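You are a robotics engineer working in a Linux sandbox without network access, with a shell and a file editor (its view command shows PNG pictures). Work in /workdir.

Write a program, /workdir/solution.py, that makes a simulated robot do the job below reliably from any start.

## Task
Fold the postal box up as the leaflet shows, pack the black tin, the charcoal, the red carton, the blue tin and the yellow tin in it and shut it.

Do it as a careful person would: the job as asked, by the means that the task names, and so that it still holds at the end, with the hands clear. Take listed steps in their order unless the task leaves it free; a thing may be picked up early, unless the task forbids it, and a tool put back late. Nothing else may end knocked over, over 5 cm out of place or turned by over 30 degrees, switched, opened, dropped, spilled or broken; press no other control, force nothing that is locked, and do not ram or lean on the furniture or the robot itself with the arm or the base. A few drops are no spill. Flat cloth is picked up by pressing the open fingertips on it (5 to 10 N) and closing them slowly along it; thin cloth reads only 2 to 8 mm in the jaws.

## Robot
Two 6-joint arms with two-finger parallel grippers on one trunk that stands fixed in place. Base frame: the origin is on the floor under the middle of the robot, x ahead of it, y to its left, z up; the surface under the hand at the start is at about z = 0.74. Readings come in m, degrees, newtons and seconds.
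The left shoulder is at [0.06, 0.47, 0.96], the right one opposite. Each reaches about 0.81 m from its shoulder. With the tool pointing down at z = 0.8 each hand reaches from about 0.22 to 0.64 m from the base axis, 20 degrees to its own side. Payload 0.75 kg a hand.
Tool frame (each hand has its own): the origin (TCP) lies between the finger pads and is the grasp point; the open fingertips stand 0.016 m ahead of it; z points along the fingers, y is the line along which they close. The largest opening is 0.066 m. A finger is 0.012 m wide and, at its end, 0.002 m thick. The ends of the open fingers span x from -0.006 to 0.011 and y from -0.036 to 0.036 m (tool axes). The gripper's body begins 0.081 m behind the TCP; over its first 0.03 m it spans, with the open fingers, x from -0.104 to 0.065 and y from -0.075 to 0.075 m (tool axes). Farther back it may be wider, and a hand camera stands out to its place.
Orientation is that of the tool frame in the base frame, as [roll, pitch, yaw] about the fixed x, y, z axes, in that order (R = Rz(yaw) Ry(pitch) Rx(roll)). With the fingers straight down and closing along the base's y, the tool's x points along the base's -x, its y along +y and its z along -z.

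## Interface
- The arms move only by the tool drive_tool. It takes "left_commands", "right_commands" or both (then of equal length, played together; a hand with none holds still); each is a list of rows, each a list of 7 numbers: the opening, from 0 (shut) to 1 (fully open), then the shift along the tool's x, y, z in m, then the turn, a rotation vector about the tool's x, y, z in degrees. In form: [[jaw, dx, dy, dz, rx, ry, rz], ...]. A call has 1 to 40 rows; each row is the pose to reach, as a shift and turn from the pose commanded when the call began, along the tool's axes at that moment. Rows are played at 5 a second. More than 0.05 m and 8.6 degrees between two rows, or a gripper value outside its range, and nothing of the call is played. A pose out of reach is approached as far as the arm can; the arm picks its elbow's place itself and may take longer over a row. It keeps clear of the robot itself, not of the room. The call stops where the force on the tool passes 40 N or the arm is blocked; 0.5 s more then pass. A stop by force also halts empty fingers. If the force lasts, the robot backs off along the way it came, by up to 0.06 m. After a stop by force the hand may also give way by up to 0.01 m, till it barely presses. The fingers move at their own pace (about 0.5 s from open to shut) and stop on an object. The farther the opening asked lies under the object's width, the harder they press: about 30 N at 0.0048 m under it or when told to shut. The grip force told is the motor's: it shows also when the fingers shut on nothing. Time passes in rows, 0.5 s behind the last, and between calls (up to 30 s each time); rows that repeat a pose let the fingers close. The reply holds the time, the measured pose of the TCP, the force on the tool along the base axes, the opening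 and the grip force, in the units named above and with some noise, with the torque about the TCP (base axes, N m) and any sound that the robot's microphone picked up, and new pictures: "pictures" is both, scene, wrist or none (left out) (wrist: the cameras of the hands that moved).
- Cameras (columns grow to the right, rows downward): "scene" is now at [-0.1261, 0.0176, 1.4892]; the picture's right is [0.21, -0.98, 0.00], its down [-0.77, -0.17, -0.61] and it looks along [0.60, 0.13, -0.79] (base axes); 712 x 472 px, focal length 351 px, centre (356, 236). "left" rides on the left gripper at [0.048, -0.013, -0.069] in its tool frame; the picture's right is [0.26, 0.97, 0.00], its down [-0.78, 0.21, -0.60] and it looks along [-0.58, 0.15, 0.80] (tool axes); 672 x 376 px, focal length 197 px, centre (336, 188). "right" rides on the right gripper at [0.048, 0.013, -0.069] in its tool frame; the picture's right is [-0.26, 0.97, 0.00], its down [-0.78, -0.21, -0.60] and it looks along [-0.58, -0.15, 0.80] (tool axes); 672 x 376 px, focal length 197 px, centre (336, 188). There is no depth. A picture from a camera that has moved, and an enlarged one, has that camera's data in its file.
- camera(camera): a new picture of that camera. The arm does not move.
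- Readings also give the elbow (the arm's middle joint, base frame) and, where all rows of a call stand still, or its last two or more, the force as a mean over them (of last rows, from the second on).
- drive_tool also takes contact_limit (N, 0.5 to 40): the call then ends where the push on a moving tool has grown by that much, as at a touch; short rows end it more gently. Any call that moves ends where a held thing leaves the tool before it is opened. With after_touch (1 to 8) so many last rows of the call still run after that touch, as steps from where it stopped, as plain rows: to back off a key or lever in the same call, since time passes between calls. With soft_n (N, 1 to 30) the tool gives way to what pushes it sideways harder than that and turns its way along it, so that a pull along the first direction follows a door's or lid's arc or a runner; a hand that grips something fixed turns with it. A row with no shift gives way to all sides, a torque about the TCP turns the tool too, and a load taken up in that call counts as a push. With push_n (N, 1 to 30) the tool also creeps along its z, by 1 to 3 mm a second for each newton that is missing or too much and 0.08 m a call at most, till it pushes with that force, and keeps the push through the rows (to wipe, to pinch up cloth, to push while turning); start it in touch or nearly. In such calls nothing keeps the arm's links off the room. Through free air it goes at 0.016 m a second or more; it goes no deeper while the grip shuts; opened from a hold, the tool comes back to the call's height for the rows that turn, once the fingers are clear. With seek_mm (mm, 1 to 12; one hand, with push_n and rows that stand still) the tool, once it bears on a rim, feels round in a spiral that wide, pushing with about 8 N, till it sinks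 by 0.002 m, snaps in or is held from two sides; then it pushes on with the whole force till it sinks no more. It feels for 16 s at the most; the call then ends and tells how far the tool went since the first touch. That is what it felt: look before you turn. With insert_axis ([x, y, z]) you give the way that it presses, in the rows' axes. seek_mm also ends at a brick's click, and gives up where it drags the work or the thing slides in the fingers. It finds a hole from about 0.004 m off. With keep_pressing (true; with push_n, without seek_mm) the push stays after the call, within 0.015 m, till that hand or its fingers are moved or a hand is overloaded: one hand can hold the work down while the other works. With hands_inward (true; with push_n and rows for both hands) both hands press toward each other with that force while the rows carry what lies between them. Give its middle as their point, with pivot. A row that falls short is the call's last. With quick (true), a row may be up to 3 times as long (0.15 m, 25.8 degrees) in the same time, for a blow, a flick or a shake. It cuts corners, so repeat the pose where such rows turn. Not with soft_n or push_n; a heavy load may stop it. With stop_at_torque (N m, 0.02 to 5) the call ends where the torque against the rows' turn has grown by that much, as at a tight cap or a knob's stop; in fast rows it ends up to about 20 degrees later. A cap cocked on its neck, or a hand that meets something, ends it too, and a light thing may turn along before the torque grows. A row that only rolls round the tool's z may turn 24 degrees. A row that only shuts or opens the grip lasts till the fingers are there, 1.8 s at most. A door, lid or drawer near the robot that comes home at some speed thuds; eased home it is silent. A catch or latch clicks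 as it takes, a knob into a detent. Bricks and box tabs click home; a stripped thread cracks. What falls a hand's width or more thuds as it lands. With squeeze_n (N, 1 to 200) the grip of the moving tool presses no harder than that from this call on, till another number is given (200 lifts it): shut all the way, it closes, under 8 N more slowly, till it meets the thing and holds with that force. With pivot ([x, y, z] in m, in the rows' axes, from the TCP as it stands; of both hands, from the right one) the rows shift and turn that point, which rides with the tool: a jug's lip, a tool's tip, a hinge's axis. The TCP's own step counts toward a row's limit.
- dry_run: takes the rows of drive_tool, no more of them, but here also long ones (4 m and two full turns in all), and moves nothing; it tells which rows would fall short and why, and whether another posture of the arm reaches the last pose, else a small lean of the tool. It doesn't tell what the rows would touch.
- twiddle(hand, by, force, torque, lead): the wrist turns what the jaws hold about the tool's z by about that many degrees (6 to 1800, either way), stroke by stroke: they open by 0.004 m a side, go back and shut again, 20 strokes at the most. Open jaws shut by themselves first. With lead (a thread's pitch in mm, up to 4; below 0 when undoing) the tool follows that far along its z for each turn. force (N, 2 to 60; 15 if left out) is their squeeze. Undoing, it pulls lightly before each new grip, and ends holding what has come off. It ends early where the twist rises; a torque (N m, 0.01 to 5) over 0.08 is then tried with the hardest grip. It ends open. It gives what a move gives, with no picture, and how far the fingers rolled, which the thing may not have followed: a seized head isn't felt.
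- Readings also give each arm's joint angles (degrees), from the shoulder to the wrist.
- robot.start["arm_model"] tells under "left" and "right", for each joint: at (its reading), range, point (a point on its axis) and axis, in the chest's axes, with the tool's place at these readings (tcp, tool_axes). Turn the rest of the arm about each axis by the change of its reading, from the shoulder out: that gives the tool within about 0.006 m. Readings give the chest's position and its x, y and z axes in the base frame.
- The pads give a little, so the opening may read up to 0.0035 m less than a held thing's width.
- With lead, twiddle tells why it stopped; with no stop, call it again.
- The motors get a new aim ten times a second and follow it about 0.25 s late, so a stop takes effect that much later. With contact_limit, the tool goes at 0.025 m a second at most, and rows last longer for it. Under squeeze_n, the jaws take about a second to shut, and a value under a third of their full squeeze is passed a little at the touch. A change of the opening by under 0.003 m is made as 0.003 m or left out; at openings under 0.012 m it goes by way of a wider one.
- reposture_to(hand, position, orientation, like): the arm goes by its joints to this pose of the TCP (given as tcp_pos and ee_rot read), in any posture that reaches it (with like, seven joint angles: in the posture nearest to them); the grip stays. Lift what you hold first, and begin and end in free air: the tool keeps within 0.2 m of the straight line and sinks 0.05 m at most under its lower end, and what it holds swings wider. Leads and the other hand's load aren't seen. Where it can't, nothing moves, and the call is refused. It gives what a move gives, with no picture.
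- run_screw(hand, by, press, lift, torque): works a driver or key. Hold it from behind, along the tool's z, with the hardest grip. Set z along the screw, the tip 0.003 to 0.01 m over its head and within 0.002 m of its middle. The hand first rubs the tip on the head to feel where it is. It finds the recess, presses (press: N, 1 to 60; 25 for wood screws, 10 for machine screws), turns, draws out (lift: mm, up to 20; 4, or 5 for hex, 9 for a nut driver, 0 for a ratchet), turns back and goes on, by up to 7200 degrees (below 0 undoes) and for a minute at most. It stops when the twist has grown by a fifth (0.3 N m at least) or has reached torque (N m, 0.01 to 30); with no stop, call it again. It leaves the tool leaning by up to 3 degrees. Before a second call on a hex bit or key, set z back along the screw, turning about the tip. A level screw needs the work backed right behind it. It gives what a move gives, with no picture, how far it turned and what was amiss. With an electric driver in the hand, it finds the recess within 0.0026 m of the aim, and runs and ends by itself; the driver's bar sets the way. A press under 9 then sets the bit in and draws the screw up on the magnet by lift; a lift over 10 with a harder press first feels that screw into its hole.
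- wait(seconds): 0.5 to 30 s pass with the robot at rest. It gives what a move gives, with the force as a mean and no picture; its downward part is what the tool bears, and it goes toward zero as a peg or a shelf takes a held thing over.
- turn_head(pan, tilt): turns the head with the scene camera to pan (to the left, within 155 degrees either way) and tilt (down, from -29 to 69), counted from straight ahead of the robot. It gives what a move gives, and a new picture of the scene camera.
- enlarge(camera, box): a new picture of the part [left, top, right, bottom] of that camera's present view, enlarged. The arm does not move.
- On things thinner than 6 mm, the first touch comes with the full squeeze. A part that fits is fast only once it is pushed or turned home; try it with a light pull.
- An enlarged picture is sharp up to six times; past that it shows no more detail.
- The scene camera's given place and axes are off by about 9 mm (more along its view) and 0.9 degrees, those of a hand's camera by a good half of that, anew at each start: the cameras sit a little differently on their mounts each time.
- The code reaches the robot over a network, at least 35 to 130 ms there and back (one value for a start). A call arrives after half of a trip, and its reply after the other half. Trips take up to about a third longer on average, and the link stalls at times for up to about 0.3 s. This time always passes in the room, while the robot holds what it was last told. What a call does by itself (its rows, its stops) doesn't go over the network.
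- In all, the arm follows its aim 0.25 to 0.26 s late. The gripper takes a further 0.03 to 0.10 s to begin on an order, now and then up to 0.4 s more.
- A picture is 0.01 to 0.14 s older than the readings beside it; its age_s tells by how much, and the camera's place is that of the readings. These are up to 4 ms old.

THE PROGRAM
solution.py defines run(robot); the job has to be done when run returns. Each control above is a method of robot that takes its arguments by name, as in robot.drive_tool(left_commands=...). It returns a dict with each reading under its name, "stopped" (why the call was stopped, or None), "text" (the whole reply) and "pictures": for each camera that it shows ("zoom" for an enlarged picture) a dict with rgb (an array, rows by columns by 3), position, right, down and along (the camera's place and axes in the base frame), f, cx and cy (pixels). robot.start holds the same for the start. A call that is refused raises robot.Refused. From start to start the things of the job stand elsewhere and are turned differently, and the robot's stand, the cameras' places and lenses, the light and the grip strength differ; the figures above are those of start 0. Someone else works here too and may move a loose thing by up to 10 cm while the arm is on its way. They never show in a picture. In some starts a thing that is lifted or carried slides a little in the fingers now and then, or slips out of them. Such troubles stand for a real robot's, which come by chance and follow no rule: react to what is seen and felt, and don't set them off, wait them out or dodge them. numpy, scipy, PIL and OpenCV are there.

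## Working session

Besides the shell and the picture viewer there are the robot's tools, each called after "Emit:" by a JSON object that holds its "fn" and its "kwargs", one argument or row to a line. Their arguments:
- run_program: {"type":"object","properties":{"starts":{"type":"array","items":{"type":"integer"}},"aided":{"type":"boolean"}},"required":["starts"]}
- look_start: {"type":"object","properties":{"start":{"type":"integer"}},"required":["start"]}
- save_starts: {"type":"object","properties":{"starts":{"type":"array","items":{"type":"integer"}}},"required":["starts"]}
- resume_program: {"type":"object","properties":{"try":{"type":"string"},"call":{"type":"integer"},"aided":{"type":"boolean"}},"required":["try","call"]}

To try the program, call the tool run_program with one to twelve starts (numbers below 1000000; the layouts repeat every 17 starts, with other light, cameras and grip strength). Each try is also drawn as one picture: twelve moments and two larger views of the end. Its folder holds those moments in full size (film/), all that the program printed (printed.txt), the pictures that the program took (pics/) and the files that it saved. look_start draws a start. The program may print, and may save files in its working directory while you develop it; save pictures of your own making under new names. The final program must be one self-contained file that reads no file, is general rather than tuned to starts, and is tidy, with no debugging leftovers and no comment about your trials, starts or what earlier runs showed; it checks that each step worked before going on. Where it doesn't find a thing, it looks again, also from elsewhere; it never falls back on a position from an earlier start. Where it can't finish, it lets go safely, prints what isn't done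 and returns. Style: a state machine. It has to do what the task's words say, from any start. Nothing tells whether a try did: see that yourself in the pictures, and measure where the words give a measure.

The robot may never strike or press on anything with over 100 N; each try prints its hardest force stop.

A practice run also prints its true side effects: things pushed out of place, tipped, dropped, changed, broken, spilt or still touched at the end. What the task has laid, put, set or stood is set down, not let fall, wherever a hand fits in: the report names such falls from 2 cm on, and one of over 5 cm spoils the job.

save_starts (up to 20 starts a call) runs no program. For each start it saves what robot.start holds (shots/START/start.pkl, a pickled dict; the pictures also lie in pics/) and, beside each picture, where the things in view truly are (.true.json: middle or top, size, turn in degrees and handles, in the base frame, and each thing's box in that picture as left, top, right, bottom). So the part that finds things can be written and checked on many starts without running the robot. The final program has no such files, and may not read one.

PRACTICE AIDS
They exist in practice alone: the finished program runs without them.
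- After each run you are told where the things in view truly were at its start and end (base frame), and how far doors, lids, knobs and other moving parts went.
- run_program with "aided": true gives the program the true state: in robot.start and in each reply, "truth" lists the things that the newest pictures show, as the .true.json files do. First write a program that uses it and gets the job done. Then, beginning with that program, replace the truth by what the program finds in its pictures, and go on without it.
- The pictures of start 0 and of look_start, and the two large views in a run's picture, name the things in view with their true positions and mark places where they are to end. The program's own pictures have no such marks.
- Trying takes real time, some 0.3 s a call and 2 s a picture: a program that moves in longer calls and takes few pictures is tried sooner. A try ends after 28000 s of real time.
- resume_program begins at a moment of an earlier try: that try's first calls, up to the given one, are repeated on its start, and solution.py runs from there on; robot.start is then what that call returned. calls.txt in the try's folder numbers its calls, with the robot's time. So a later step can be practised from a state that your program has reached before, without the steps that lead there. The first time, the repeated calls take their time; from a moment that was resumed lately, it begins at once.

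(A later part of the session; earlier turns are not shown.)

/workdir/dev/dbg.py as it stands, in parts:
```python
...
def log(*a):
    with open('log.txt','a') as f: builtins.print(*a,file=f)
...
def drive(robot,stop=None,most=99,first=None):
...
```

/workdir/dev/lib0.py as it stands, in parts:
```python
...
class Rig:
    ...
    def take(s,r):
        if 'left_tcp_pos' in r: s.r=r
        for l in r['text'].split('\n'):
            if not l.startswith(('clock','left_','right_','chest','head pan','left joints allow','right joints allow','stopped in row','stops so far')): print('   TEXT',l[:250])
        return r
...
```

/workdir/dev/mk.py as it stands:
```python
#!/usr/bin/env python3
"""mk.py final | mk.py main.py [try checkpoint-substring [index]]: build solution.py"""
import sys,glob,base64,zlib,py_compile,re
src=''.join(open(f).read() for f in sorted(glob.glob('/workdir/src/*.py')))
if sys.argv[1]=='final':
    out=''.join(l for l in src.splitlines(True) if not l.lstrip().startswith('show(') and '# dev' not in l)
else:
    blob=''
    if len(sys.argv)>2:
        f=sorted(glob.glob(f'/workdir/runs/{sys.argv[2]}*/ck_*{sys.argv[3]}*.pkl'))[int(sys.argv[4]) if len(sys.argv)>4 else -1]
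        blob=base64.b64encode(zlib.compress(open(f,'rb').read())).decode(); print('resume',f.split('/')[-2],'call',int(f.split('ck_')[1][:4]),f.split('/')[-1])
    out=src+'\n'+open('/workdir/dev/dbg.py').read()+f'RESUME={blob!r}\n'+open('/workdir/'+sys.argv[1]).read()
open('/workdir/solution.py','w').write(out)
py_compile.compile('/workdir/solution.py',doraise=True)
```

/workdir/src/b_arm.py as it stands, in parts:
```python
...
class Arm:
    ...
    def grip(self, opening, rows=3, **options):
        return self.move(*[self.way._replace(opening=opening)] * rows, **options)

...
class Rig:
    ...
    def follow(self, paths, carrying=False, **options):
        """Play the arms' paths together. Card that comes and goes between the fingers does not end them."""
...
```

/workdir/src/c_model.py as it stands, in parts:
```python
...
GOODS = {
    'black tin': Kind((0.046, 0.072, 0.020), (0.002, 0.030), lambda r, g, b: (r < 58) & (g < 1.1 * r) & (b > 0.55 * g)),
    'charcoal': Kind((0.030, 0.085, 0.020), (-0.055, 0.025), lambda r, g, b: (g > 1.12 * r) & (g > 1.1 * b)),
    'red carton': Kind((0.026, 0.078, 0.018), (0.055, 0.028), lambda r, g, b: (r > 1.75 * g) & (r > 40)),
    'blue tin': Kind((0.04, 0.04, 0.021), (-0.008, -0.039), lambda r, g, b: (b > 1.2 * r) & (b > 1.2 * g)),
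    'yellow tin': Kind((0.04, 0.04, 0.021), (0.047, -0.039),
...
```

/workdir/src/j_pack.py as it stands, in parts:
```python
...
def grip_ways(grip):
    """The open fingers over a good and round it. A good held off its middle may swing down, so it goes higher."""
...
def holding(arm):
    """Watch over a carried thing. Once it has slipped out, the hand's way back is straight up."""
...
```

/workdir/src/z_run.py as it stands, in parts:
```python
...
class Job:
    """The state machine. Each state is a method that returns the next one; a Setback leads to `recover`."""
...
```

Emit:
{"fn": "run_program", "kwargs": {
  "starts": [105,103,104,106,108,109,112,114],
  "aided": true
}}

```text
start 105: the program ran to its end; ended at 1016 s after 583 calls; force stops 0; side effects: none; picture: runs/093_start105/film.png
truly, at the start (base frame, m): postal box middle [0.441, -0.194, 0.742], turned -150.0 degrees; black tin middle [0.546, 0.134, 0.758], turned -84.0 degrees; postal box inside top [0.442, -0.195, 0.743], turned -150.0 degrees; charcoal middle [0.471, 0.135, 0.758], turned -91.0 degrees; red carton middle [0.406, 0.135, 0.757], turned -98.0 degrees; blue tin middle [0.342, 0.172, 0.758], turned -91.0 degrees; yellow tin middle [0.311, 0.102, 0.758], turned -91.0 degrees; order board middle [0.426, 0.135, 0.744], turned -91.0 degrees; picture ledge middle [0.505, 0.272, 0.748], turned 0.0 degrees; top rail middle [0.35, 0.35, 0.746], turned -90.0 degrees; easel upright middle [0.506, 0.363, 0.749], turned -90.0 degrees; postal box right front ear middle [0.283, -0.162, 0.742], turned to -0.0 degrees (shut 90.0, open 0.0); postal box inner wall middle [0.36, -0.056, 0.742], turned to 0.0 degrees (shut 90.0, open 0.0); postal box left front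 ear middle [0.49, -0.04, 0.742], turned to -0.0 degrees (shut 90.0, open 0.0); postal box wall top middle [0.373, -0.079, 0.742], turned to 0.0 degrees (shut 90.0, open 0.0); easel foot middle [0.5, 0.42, 0.766], turned -90.0 degrees
truly, at the end (base frame, m): postal box middle [0.345, -0.034, 0.741], turned -174.0 degrees; black tin middle [0.348, -0.064, 0.753], turned -84.0 degrees; postal box inside top [0.346, -0.035, 0.743], turned -174.0 degrees; charcoal middle [0.402, -0.049, 0.753], turned -84.0 degrees; red carton middle [0.293, -0.068, 0.752], turned -84.0 degrees; blue tin middle [0.348, 0.011, 0.753], turned -85.0 degrees; yellow tin middle [0.292, 0.003, 0.753], turned -85.0 degrees; ledge peg middle [0.334, 0.49, 0.747], turned -90.0 degrees; wing nut middle [0.335, 0.542, 0.749], turned -90.0 degrees; top rail middle [0.35, 0.35, 0.746], turned -90.0 degrees; folded yellow painting shirt middle [0.46, -0.625, 0.771], turned -89.0 degrees; wing nut middle [0.335, 0.608, 0.749], turned -90.0 degrees; folded yellow painting shirt middle [0.47, -0.621, 0.75], turned -91.0 degrees; ledge peg middle [0.334, 0.66, 0.747], turned -90.0 degrees; easel foot middle [0.5, 0.42, 0.766], turned -90.0 degrees; weighted easel sole middle [0.485, 0.575, 0.754], turned -90.0 degrees
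truly, parts that move: postal box right front ear turns from 90 (shut) to 0 (open) degrees: -0 at the start, -35.5 to 147.1 on the way, 89.6 at the end; postal box inner wall turns from 90 (shut) to 0 (open) degrees: 0 at the start, 0 to 112.8 on the way, 85.3 at the end; postal box left front ear turns from 90 (shut) to 0 (open) degrees: -0 at the start, -36.8 to 144.3 on the way, 89.6 at the end; postal box wall top turns from 90 (shut) to 0 (open) degrees: 0 at the start, -0.3 to 96.8 on the way, 93.8 at the end; postal box right lid wing turns from 90 (shut) to 0 (open) degrees: 0 at the start, -0.2 to 150.9 on the way, 88.3 at the end; postal box left back ear turns from 90 (shut) to 0 (open) degrees: 0 at the start, -37.9 to 152.1 on the way, 89.4 at the end; postal box back wall turns from 90 (shut) to 0 (open) degrees: 0 at the start, -1 to 90.5 on the way, 87.4 at the end; postal box left lid wing turns from 90 (shut) to 0 (open) degrees: 0 at the start, 0 to 148.7 on the way, 87.9 at the end
calls 583 t=1016 last: shut the lid; again: {}

start 103: the program ran to its end; ended at 1097 s after 618 calls; force stops 0; side effects: none; picture: runs/093_start103/film.png
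truly, at the start (base frame, m): postal box middle [0.39, -0.136, 0.741], turned 177.0 degrees; black tin middle [0.525, 0.187, 0.758], turned -83.0 degrees; postal box inside top [0.39, -0.138, 0.743], turned 177.0 degrees; charcoal middle [0.45, 0.187, 0.758], turned -90.0 degrees; red carton middle [0.385, 0.186, 0.757], turned -97.0 degrees; blue tin middle [0.32, 0.222, 0.758], turned -90.0 degrees; yellow tin middle [0.29, 0.152, 0.758], turned -90.0 degrees; postal box right side middle [0.269, -0.129, 0.741], turned to 0.0 degrees (shut 90.0, open 0.0); postal box front wall middle [0.396, -0.031, 0.741], turned to -0.0 degrees (shut 90.0, open 0.0); postal box right front ear middle [0.276, -0.022, 0.741], turned to -0.0 degrees (shut 90.0, open 0.0); postal box wall top middle [0.398, -0.003, 0.741], turned to -0.0 degrees (shut 90.0, open 0.0); postal box back wall middle [0.384, -0.242, 0.741], turned to -0.0 degrees (shut 90.0, open 0.0); postal box right back ear middle [0.264, -0.234, 0.741], turned to 0.0 degrees (shut 90.0, open 0.0); postal box inner wall middle [0.399, 0.024, 0.741], turned to 0.0 degrees (shut 90.0, open 0.0); postal box left side middle [0.51, -0.143, 0.741], turned to 0.0 degrees (shut 90.0, open 0.0); postal box left front ear middle [0.516, -0.036, 0.741], turned to -0.0 degrees (shut 90.0, open 0.0)
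truly, at the end (base frame, m): postal box middle [0.362, -0.037, 0.741], turned -174.0 degrees; black tin middle [0.363, -0.065, 0.753], turned -84.0 degrees; postal box inside top [0.362, -0.038, 0.743], turned -174.0 degrees; charcoal middle [0.42, -0.055, 0.753], turned -84.0 degrees; red carton middle [0.308, -0.068, 0.752], turned -83.0 degrees; blue tin middle [0.365, 0.006, 0.753], turned -87.0 degrees; yellow tin middle [0.309, 0.0, 0.753], turned -84.0 degrees; folded yellow painting shirt middle [0.41, -0.575, 0.771], turned -89.0 degrees; top rail middle [0.3, 0.4, 0.746], turned -90.0 degrees; ledge peg middle [0.284, 0.54, 0.747], turned -90.0 degrees; folded yellow painting shirt middle [0.42, -0.571, 0.75], turned -91.0 degrees; wing nut middle [0.285, 0.592, 0.749], turned -90.0 degrees; easel foot middle [0.45, 0.47, 0.766], turned -90.0 degrees; easel upright middle [0.456, 0.413, 0.749], turned -90.0 degrees; wing nut middle [0.285, 0.658, 0.749], turned -90.0 degrees; weighted easel sole middle [0.435, 0.625, 0.754], turned -90.0 degrees
truly, parts that move: postal box right side turns from 90 (shut) to 0 (open) degrees: 0 at the start, -0.6 to 149.2 on the way, 90.1 at the end; postal box front wall turns from 90 (shut) to 0 (open) degrees: -0 at the start, -2.3 to 90.5 on the way, 89.4 at the end; postal box right front ear turns from 90 (shut) to 0 (open) degrees: -0 at the start, -31.5 to 148.3 on the way, 89.6 at the end; postal box wall top turns from 90 (shut) to 0 (open) degrees: -0 at the start, -0.2 to 97.4 on the way, 93.4 at the end; postal box back wall turns from 90 (shut) to 0 (open) degrees: -0 at the start, -1.2 to 90.5 on the way, 87.4 at the end; postal box right back ear turns from 90 (shut) to 0 (open) degrees: 0 at the start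, -33.1 to 154.6 on the way, 89.6 at the end; postal box inner wall turns from 90 (shut) to 0 (open) degrees: 0 at the start, 0 to 109 on the way, 85.7 at the end; postal box left side turns from 90 (shut) to 0 (open) degrees: 0 at the start, -0.7 to 150 on the way, 89.7 at the end
calls 618 t=1096 last: shut the lid; again: {'pack the blue tin': 2}
   reach pack the blue tin: the blue tin is not where it was

start 104: the program ran to its end; ended at 1039 s after 598 calls; force stops 0; side effects: none; picture: runs/093_start104/film.png
truly, at the start (base frame, m): postal box middle [0.443, -0.089, 0.741], turned -180.0 degrees; black tin middle [0.576, 0.196, 0.758], turned -84.0 degrees; postal box inside top [0.443, -0.091, 0.743], turned -180.0 degrees; charcoal middle [0.501, 0.197, 0.758], turned -91.0 degrees; red carton middle [0.436, 0.198, 0.757], turned -98.0 degrees; blue tin middle [0.371, 0.235, 0.758], turned -91.0 degrees; yellow tin middle [0.34, 0.165, 0.758], turned -91.0 degrees; postal box right side middle [0.323, -0.09, 0.741], turned to 0.0 degrees (shut 90.0, open 0.0); order board middle [0.456, 0.198, 0.744], turned -91.0 degrees; top rail middle [0.35, 0.4, 0.746], turned -90.0 degrees; picture ledge middle [0.505, 0.322, 0.748], turned 0.0 degrees; postal box right back ear middle [0.324, -0.195, 0.741], turned to 0.0 degrees (shut 90.0, open 0.0); postal box right front ear middle [0.322, 0.017, 0.741], turned to -0.0 degrees (shut 90.0, open 0.0); postal box back wall middle [0.444, -0.195, 0.741], turned to -0.0 degrees (shut 90.0, open 0.0); easel upright middle [0.506, 0.413, 0.749], turned -90.0 degrees; postal box front wall middle [0.442, 0.017, 0.741], turned to -0.0 degrees (shut 90.0, open 0.0)
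truly, at the end (base frame, m): postal box middle [0.359, -0.039, 0.741], turned -174.0 degrees; black tin middle [0.361, -0.07, 0.753], turned -84.0 degrees; postal box inside top [0.359, -0.041, 0.743], turned -174.0 degrees; charcoal middle [0.419, -0.057, 0.753], turned -83.0 degrees; red carton middle [0.308, -0.073, 0.752], turned -83.0 degrees; blue tin middle [0.363, 0.005, 0.753], turned -85.0 degrees; yellow tin middle [0.309, -0.004, 0.753], turned -86.0 degrees; ledge peg middle [0.334, 0.54, 0.747], turned -90.0 degrees; top rail middle [0.35, 0.4, 0.746], turned -90.0 degrees; folded yellow painting shirt middle [0.46, -0.577, 0.771], turned -89.0 degrees; wing nut middle [0.335, 0.592, 0.749], turned -90.0 degrees; folded yellow painting shirt middle [0.47, -0.573, 0.75], turned -91.0 degrees; wing nut middle [0.335, 0.658, 0.749], turned -90.0 degrees; easel foot middle [0.5, 0.47, 0.766], turned -90.0 degrees; easel upright middle [0.506, 0.413, 0.749], turned -90.0 degrees; ledge peg middle [0.334, 0.71, 0.747], turned -90.0 degrees
truly, parts that move: postal box right side turns from 90 (shut) to 0 (open) degrees: 0 at the start, -0.4 to 149.9 on the way, 89.9 at the end; postal box right back ear turns from 90 (shut) to 0 (open) degrees: 0 at the start, -35.5 to 152 on the way, 89.6 at the end; postal box right front ear turns from 90 (shut) to 0 (open) degrees: -0 at the start, -34.1 to 147 on the way, 89.6 at the end; postal box back wall turns from 90 (shut) to 0 (open) degrees: -0 at the start, -1.4 to 90.5 on the way, 87.4 at the end; postal box front wall turns from 90 (shut) to 0 (open) degrees: -0 at the start, -3.5 to 90.5 on the way, 89.4 at the end; postal box lid flap turns from 90 (shut) to 0 (open) degrees: 0 at the start, -19.2 to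 116.5 on the way, 86 at the end; postal box inner wall turns from 90 (shut) to 0 (open) degrees: 0 at the start, 0 to 108.3 on the way, 85.6 at the end; postal box left back ear turns from 90 (shut) to 0 (open) degrees: 0 at the start, -34.4 to 152.8 on the way, 89.4 at the end
calls 598 t=1039 last: shut the lid; again: {}

start 106: the program ran to its end; ended at 1011 s after 578 calls; force stops 0; side effects: none; picture: runs/093_start106/film.png
truly, at the start (base frame, m): postal box middle [0.424, -0.18, 0.741], turned -170.0 degrees; black tin middle [0.571, 0.11, 0.758], turned -80.0 degrees; postal box inside top [0.424, -0.181, 0.743], turned -170.0 degrees; charcoal middle [0.496, 0.107, 0.758], turned -88.0 degrees; red carton middle [0.431, 0.104, 0.757], turned -94.0 degrees; blue tin middle [0.365, 0.137, 0.758], turned -87.0 degrees; yellow tin middle [0.338, 0.065, 0.758], turned -87.0 degrees; postal box right front ear middle [0.286, -0.095, 0.741], turned to -0.0 degrees (shut 90.0, open 0.0); postal box right side middle [0.305, -0.201, 0.741], turned to 0.0 degrees (shut 90.0, open 0.0); postal box front wall middle [0.405, -0.075, 0.741], turned to -0.0 degrees (shut 90.0, open 0.0); postal box wall top middle [0.4, -0.049, 0.741], turned to -0.0 degrees (shut 90.0, open 0.0); postal box inner wall middle [0.395, -0.022, 0.741], turned to -0.0 degrees (shut 90.0, open 0.0); order board middle [0.451, 0.105, 0.744], turned -87.0 degrees; picture ledge middle [0.505, 0.272, 0.748], turned 0.0 degrees; top rail middle [0.35, 0.35, 0.746], turned -90.0 degrees; postal box right back ear middle [0.324, -0.304, 0.741], turned to 0.0 degrees (shut 90.0, open 0.0)
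truly, at the end (base frame, m): postal box middle [0.36, -0.061, 0.741], turned -174.0 degrees; black tin middle [0.363, -0.088, 0.753], turned -84.0 degrees; postal box inside top [0.361, -0.062, 0.743], turned -174.0 degrees; charcoal middle [0.422, -0.079, 0.753], turned -85.0 degrees; red carton middle [0.308, -0.094, 0.752], turned -85.0 degrees; blue tin middle [0.365, -0.017, 0.753], turned -82.0 degrees; yellow tin middle [0.311, -0.025, 0.753], turned -84.0 degrees; ledge peg middle [0.333, 0.49, 0.747], turned -90.0 degrees; wing nut middle [0.335, 0.542, 0.749], turned -90.0 degrees; top rail middle [0.35, 0.35, 0.746], turned -90.0 degrees; folded yellow painting shirt middle [0.46, -0.625, 0.771], turned -89.0 degrees; wing nut middle [0.335, 0.608, 0.749], turned -90.0 degrees; folded yellow painting shirt middle [0.47, -0.62, 0.75], turned -91.0 degrees; easel foot middle [0.5, 0.42, 0.766], turned -90.0 degrees; ledge peg middle [0.333, 0.66, 0.747], turned -90.0 degrees; weighted easel sole middle [0.485, 0.575, 0.754], turned -90.0 degrees
truly, parts that move: postal box right front ear turns from 90 (shut) to 0 (open) degrees: -0 at the start, -38.8 to 145.6 on the way, 89.6 at the end; postal box right side turns from 90 (shut) to 0 (open) degrees: 0 at the start, -0.3 to 151 on the way, 89.9 at the end; postal box front wall turns from 90 (shut) to 0 (open) degrees: -0 at the start, -1.5 to 90.6 on the way, 89.4 at the end; postal box wall top turns from 90 (shut) to 0 (open) degrees: -0 at the start, -0.3 to 97.3 on the way, 93.3 at the end; postal box inner wall turns from 90 (shut) to 0 (open) degrees: -0 at the start, -0 to 110.6 on the way, 85.8 at the end; postal box right back ear turns from 90 (shut) to 0 (open) degrees: 0 at the start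, -39.8 to 154.9 on the way, 89.5 at the end; postal box right lid wing turns from 90 (shut) to 0 (open) degrees: 0 at the start, 0 to 149.8 on the way, 88.5 at the end; postal box lid flap turns from 90 (shut) to 0 (open) degrees: 0 at the start, -18.8 to 117.5 on the way, 85.4 at the end
calls 578 t=1011 last: shut the lid; again: {}

start 108: the program ran to its end; ended at 1034 s after 611 calls; force stops 0; side effects: none; picture: runs/093_start108/film.png
truly, at the start (base frame, m): postal box middle [0.453, -0.114, 0.741], turned -178.0 degrees; black tin middle [0.544, 0.149, 0.758], turned -82.0 degrees; postal box inside top [0.453, -0.116, 0.743], turned -178.0 degrees; charcoal middle [0.469, 0.147, 0.758], turned -89.0 degrees; red carton middle [0.404, 0.146, 0.757], turned -96.0 degrees; blue tin middle [0.338, 0.181, 0.758], turned -89.0 degrees; yellow tin middle [0.309, 0.11, 0.758], turned -89.0 degrees; postal box right side middle [0.332, -0.119, 0.741], turned to 0.0 degrees (shut 90.0, open 0.0); postal box right front ear middle [0.328, -0.011, 0.741], turned to -0.0 degrees (shut 90.0, open 0.0); order board middle [0.424, 0.146, 0.744], turned -89.0 degrees; postal box right back ear middle [0.337, -0.224, 0.741], turned to 0.0 degrees (shut 90.0, open 0.0); top rail middle [0.35, 0.35, 0.746], turned -90.0 degrees; postal box front wall middle [0.448, -0.008, 0.741], turned to -0.0 degrees (shut 90.0, open 0.0); picture ledge middle [0.505, 0.272, 0.748], turned 0.0 degrees; postal box wall top middle [0.447, 0.019, 0.741], turned to -0.0 degrees (shut 90.0, open 0.0); postal box back wall middle [0.457, -0.219, 0.741], turned to -0.0 degrees (shut 90.0, open 0.0)
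truly, at the end (base frame, m): postal box middle [0.347, -0.032, 0.741], turned -173.0 degrees; black tin middle [0.347, -0.062, 0.753], turned -83.0 degrees; postal box inside top [0.347, -0.034, 0.743], turned -173.0 degrees; charcoal middle [0.404, -0.05, 0.753], turned -83.0 degrees; red carton middle [0.294, -0.066, 0.752], turned -83.0 degrees; blue tin middle [0.35, 0.009, 0.753], turned -83.0 degrees; yellow tin middle [0.294, 0.003, 0.753], turned -83.0 degrees; ledge peg middle [0.334, 0.49, 0.747], turned -90.0 degrees; wing nut middle [0.335, 0.542, 0.749], turned -90.0 degrees; top rail middle [0.35, 0.35, 0.746], turned -90.0 degrees; folded yellow painting shirt middle [0.46, -0.625, 0.771], turned -89.0 degrees; wing nut middle [0.335, 0.608, 0.749], turned -90.0 degrees; folded yellow painting shirt middle [0.47, -0.621, 0.75], turned -91.0 degrees; ledge peg middle [0.334, 0.66, 0.747], turned -90.0 degrees; easel foot middle [0.5, 0.42, 0.766], turned -90.0 degrees; weighted easel sole middle [0.485, 0.575, 0.754], turned -90.0 degrees
truly, parts that move: postal box right side turns from 90 (shut) to 0 (open) degrees: 0 at the start, -0.8 to 151.3 on the way, 89.9 at the end; postal box right front ear turns from 90 (shut) to 0 (open) degrees: -0 at the start, -39.4 to 146.4 on the way, 89.6 at the end; postal box right back ear turns from 90 (shut) to 0 (open) degrees: 0 at the start, -40.4 to 151.6 on the way, 89.5 at the end; postal box front wall turns from 90 (shut) to 0 (open) degrees: -0 at the start, -1.2 to 90.5 on the way, 89.4 at the end; postal box wall top turns from 90 (shut) to 0 (open) degrees: -0 at the start, -0.3 to 97.4 on the way, 93.9 at the end; postal box back wall turns from 90 (shut) to 0 (open) degrees: -0 at the start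, -1 to 90.5 on the way, 88.1 at the end; postal box lid flap turns from 90 (shut) to 0 (open) degrees: 0 at the start, -19.6 to 117.2 on the way, 85.5 at the end; postal box inner wall turns from 90 (shut) to 0 (open) degrees: 0 at the start, 0 to 110.5 on the way, 85.3 at the end
calls 611 t=1034 last: shut the lid; again: {}

start 109: the program ran to its end; ended at 1016 s after 583 calls; force stops 0; side effects: none; picture: runs/093_start109/film.png
truly, at the start (base frame, m): postal box middle [0.452, -0.181, 0.741], turned 162.0 degrees; black tin middle [0.55, 0.144, 0.758], turned -78.0 degrees; postal box inside top [0.451, -0.183, 0.743], turned 162.0 degrees; charcoal middle [0.475, 0.137, 0.758], turned -86.0 degrees; red carton middle [0.411, 0.132, 0.757], turned -92.0 degrees; blue tin middle [0.343, 0.162, 0.758], turned -85.0 degrees; yellow tin middle [0.319, 0.09, 0.758], turned -85.0 degrees; order board middle [0.43, 0.133, 0.744], turned -85.0 degrees; postal box right side middle [0.337, -0.144, 0.741], turned to 0.0 degrees (shut 90.0, open 0.0); postal box right back ear middle [0.304, -0.244, 0.741], turned to 0.0 degrees (shut 90.0, open 0.0); postal box right front ear middle [0.37, -0.041, 0.741], turned to -0.0 degrees (shut 90.0, open 0.0); top rail middle [0.35, 0.35, 0.746], turned -90.0 degrees; picture ledge middle [0.505, 0.272, 0.748], turned 0.0 degrees; postal box back wall middle [0.419, -0.282, 0.741], turned to -0.0 degrees (shut 90.0, open 0.0); postal box front wall middle [0.484, -0.08, 0.741], turned to -0.0 degrees (shut 90.0, open 0.0); postal box right lid wing middle [0.282, -0.346, 0.741], turned to 0.0 degrees (shut 90.0, open 0.0)
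truly, at the end (base frame, m): postal box middle [0.354, -0.046, 0.741], turned -175.0 degrees; black tin middle [0.354, -0.077, 0.753], turned -85.0 degrees; postal box inside top [0.354, -0.048, 0.743], turned -175.0 degrees; charcoal middle [0.412, -0.064, 0.753], turned -84.0 degrees; red carton middle [0.301, -0.079, 0.752], turned -85.0 degrees; blue tin middle [0.36, -0.005, 0.753], turned -79.0 degrees; yellow tin middle [0.303, -0.012, 0.753], turned -79.0 degrees; ledge peg middle [0.334, 0.49, 0.747], turned -90.0 degrees; wing nut middle [0.335, 0.542, 0.749], turned -90.0 degrees; top rail middle [0.35, 0.35, 0.746], turned -90.0 degrees; folded yellow painting shirt middle [0.46, -0.625, 0.771], turned -89.0 degrees; wing nut middle [0.335, 0.608, 0.749], turned -90.0 degrees; folded yellow painting shirt middle [0.47, -0.621, 0.75], turned -91.0 degrees; easel foot middle [0.5, 0.42, 0.766], turned -90.0 degrees; ledge peg middle [0.334, 0.66, 0.747], turned -90.0 degrees; weighted easel sole middle [0.485, 0.575, 0.754], turned -90.0 degrees
truly, parts that move: postal box right side turns from 90 (shut) to 0 (open) degrees: 0 at the start, -1.1 to 152 on the way, 90.4 at the end; postal box right back ear turns from 90 (shut) to 0 (open) degrees: 0 at the start, -42.6 to 150.9 on the way, 89.6 at the end; postal box right front ear turns from 90 (shut) to 0 (open) degrees: -0 at the start, -41.7 to 146.1 on the way, 89.6 at the end; postal box back wall turns from 90 (shut) to 0 (open) degrees: -0 at the start, -0.8 to 90.5 on the way, 87.4 at the end; postal box front wall turns from 90 (shut) to 0 (open) degrees: -0 at the start, -1.7 to 90.6 on the way, 89.4 at the end; postal box right lid wing turns from 90 (shut) to 0 (open) degrees: 0 at the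 start, 0 to 150.4 on the way, 88.8 at the end; postal box lid flap turns from 90 (shut) to 0 (open) degrees: 0 at the start, -18.3 to 115.9 on the way, 85.9 at the end; postal box lid turns from 90 (shut) to 0 (open) degrees: 0 at the start, -0.4 to 93.9 on the way, 93.8 at the end
calls 583 t=1016 last: shut the lid; again: {}

start 112: the program ran to its end; ended at 1051 s after 586 calls; force stops 0; side effects: none; picture: runs/093_start112/film.png
truly, at the start (base frame, m): postal box middle [0.38, -0.167, 0.741], turned -176.0 degrees; black tin middle [0.521, 0.119, 0.758], turned -92.0 degrees; postal box inside top [0.38, -0.169, 0.743], turned -176.0 degrees; charcoal middle [0.447, 0.13, 0.758], turned -99.0 degrees; red carton middle [0.383, 0.14, 0.757], turned -106.0 degrees; blue tin middle [0.324, 0.186, 0.758], turned -99.0 degrees; yellow tin middle [0.284, 0.121, 0.758], turned -99.0 degrees; postal box front wall middle [0.373, -0.062, 0.741], turned to -0.0 degrees (shut 90.0, open 0.0); postal box right side middle [0.259, -0.175, 0.741], turned to 0.0 degrees (shut 90.0, open 0.0); postal box right front ear middle [0.252, -0.068, 0.741], turned to -0.0 degrees (shut 90.0, open 0.0); postal box wall top middle [0.371, -0.035, 0.741], turned to -0.0 degrees (shut 90.0, open 0.0); order board middle [0.403, 0.137, 0.744], turned -99.0 degrees; postal box inner wall middle [0.369, -0.008, 0.741], turned to -0.0 degrees (shut 90.0, open 0.0); picture ledge middle [0.455, 0.272, 0.748], turned 0.0 degrees; postal box back wall middle [0.387, -0.273, 0.741], turned to -0.0 degrees (shut 90.0, open 0.0); postal box right back ear middle [0.266, -0.28, 0.741], turned to 0.0 degrees (shut 90.0, open 0.0)
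truly, at the end (base frame, m): postal box middle [0.357, -0.038, 0.741], turned -175.0 degrees; black tin middle [0.358, -0.064, 0.753], turned -84.0 degrees; postal box inside top [0.358, -0.04, 0.743], turned -175.0 degrees; charcoal middle [0.415, -0.059, 0.753], turned -85.0 degrees; red carton middle [0.305, -0.07, 0.752], turned -84.0 degrees; blue tin middle [0.362, 0.006, 0.753], turned -93.0 degrees; yellow tin middle [0.307, 0.0, 0.753], turned -93.0 degrees; ledge peg middle [0.284, 0.49, 0.747], turned -90.0 degrees; wing nut middle [0.285, 0.542, 0.749], turned -90.0 degrees; folded yellow painting shirt middle [0.41, -0.625, 0.771], turned -89.0 degrees; top rail middle [0.3, 0.35, 0.746], turned -90.0 degrees; folded yellow painting shirt middle [0.42, -0.621, 0.75], turned -91.0 degrees; easel foot middle [0.45, 0.42, 0.766], turned -90.0 degrees; wing nut middle [0.285, 0.608, 0.749], turned -90.0 degrees; easel upright middle [0.456, 0.363, 0.749], turned -90.0 degrees; weighted easel sole middle [0.435, 0.575, 0.754], turned -90.0 degrees
truly, parts that move: postal box front wall turns from 90 (shut) to 0 (open) degrees: -0 at the start, -1.7 to 90.5 on the way, 89.4 at the end; postal box right side turns from 90 (shut) to 0 (open) degrees: 0 at the start, -0.2 to 148.1 on the way, 89.7 at the end; postal box right front ear turns from 90 (shut) to 0 (open) degrees: -0 at the start, -27.8 to 147 on the way, 89.6 at the end; postal box wall top turns from 90 (shut) to 0 (open) degrees: -0 at the start, -0.3 to 96.9 on the way, 94 at the end; postal box inner wall turns from 90 (shut) to 0 (open) degrees: -0 at the start, -0 to 109.7 on the way, 85.1 at the end; postal box back wall turns from 90 (shut) to 0 (open) degrees: -0 at the start, -1 to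 90.5 on the way, 87.4 at the end; postal box right back ear turns from 90 (shut) to 0 (open) degrees: 0 at the start, -28.7 to 154.2 on the way, 89.5 at the end; postal box lid flap turns from 90 (shut) to 0 (open) degrees: 0 at the start, -16.3 to 118.9 on the way, 85.9 at the end
calls 586 t=1051 last: shut the lid; again: {'pack the charcoal': 2}
   reach pack the charcoal: the charcoal is not where it was

start 114: the program ran to its end; ended at 1034 s after 592 calls; force stops 0; side effects: none; picture: runs/093_start114/film.png
truly, at the start (base frame, m): postal box middle [0.404, -0.151, 0.741], turned 178.0 degrees; black tin middle [0.574, 0.159, 0.758], turned -76.0 degrees; postal box inside top [0.404, -0.153, 0.743], turned 178.0 degrees; charcoal middle [0.5, 0.149, 0.758], turned -83.0 degrees; red carton middle [0.435, 0.141, 0.757], turned -90.0 degrees; blue tin middle [0.366, 0.168, 0.758], turned -83.0 degrees; yellow tin middle [0.345, 0.095, 0.758], turned -83.0 degrees; postal box right side middle [0.283, -0.148, 0.741], turned to 0.0 degrees (shut 90.0, open 0.0); order board middle [0.455, 0.143, 0.744], turned -83.0 degrees; postal box right front ear middle [0.287, -0.04, 0.741], turned to -0.0 degrees (shut 90.0, open 0.0); postal box front wall middle [0.407, -0.045, 0.741], turned to -0.0 degrees (shut 90.0, open 0.0); postal box wall top middle [0.408, -0.018, 0.741], turned to -0.0 degrees (shut 90.0, open 0.0); postal box inner wall middle [0.409, 0.009, 0.741], turned to 0.0 degrees (shut 90.0, open 0.0); postal box right back ear middle [0.28, -0.253, 0.741], turned to 0.0 degrees (shut 90.0, open 0.0); postal box back wall middle [0.401, -0.257, 0.741], turned to -0.0 degrees (shut 90.0, open 0.0); top rail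 middle [0.35, 0.35, 0.746], turned -90.0 degrees
truly, at the end (base frame, m): postal box middle [0.364, -0.044, 0.741], turned -174.0 degrees; black tin middle [0.364, -0.071, 0.753], turned -84.0 degrees; postal box inside top [0.364, -0.046, 0.743], turned -174.0 degrees; charcoal middle [0.422, -0.064, 0.753], turned -84.0 degrees; red carton middle [0.311, -0.076, 0.752], turned -84.0 degrees; blue tin middle [0.368, -0.002, 0.753], turned -76.0 degrees; yellow tin middle [0.313, -0.01, 0.753], turned -77.0 degrees; ledge peg middle [0.333, 0.49, 0.747], turned -90.0 degrees; wing nut middle [0.335, 0.542, 0.749], turned -90.0 degrees; top rail middle [0.35, 0.35, 0.746], turned -90.0 degrees; folded yellow painting shirt middle [0.46, -0.625, 0.771], turned -89.0 degrees; wing nut middle [0.335, 0.608, 0.749], turned -90.0 degrees; folded yellow painting shirt middle [0.47, -0.62, 0.75], turned -91.0 degrees; easel foot middle [0.5, 0.42, 0.766], turned -90.0 degrees; ledge peg middle [0.333, 0.66, 0.747], turned -90.0 degrees; weighted easel sole middle [0.485, 0.575, 0.754], turned -90.0 degrees
truly, parts that move: postal box right side turns from 90 (shut) to 0 (open) degrees: 0 at the start, -0.4 to 149.2 on the way, 89.6 at the end; postal box right front ear turns from 90 (shut) to 0 (open) degrees: -0 at the start, -31.5 to 146.5 on the way, 89.6 at the end; postal box front wall turns from 90 (shut) to 0 (open) degrees: -0 at the start, -1.9 to 90.5 on the way, 89.4 at the end; postal box wall top turns from 90 (shut) to 0 (open) degrees: -0 at the start, -0.3 to 96.9 on the way, 91.4 at the end; postal box inner wall turns from 90 (shut) to 0 (open) degrees: 0 at the start, 0 to 110.3 on the way, 87.7 at the end; postal box right back ear turns from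 90 (shut) to 0 (open) degrees: 0 at the start, -33 to 150.8 on the way, 89.6 at the end; postal box back wall turns from 90 (shut) to 0 (open) degrees: -0 at the start, -1.3 to 90.5 on the way, 87.4 at the end; postal box lid flap turns from 90 (shut) to 0 (open) degrees: 0 at the start, -17.9 to 116.9 on the way, 86.4 at the end
calls 592 t=1034 last: shut the lid; again: {'pack the charcoal': 2}
   reach pack the charcoal: the charcoal is not where it was
```

```bash
cd /workdir && cp -r src bak/src_093; cat > dev/drop.py <<'E'
import os
DICE=np.random.default_rng(int.from_bytes(os.urandom(4),'little')); DROPPED=set(); CHANCE=0.6
_carry=carry_good
def carry_good(arm,take,put):
    name=take.good.name
    if name in DROPPED or DICE.random()>CHANCE:
        DROPPED.add(name); return _carry(arm,take,put)
    DROPPED.add(name)
    above,over=(grip_ways(g)[0]._replace(opening=0) for g in (take,put))
    path=arm.path([above,over],0.02); n=len(arm.path([above],0.02)); k=int(DICE.integers(n,len(path)+1)); w=arm.opening+0.012
    path=path+path[-1:]*3
    log(f'   DROP {name} at {k-n}/{len(path)-3-n}'); CUR[0]='pack the '+name
    with holding(arm):
        arm.rig.follow({arm:path[:k]+[p._replace(opening=w) for p in path[k:k+3]]})
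        arm.grip(0,4)
_choose=Job.choose_good
def choose_good(self):
    T=getattr(self.rig,'T',{})
    odd=[f"{n} tilt {T[n]['tilt']} z {T[n]['centre'][2]}" for n in GOODS if n in T and (T[n]['tilt']>4 or T[n]['centre'][2]>0.762)]
    if odd: log('   ODD',odd)
    return _choose(self)
Job.choose_good=choose_good
def run(robot): drive(robot,most=16)
E
python3 dev/mk.py dev/drop.py
```

```text
(no output)
```

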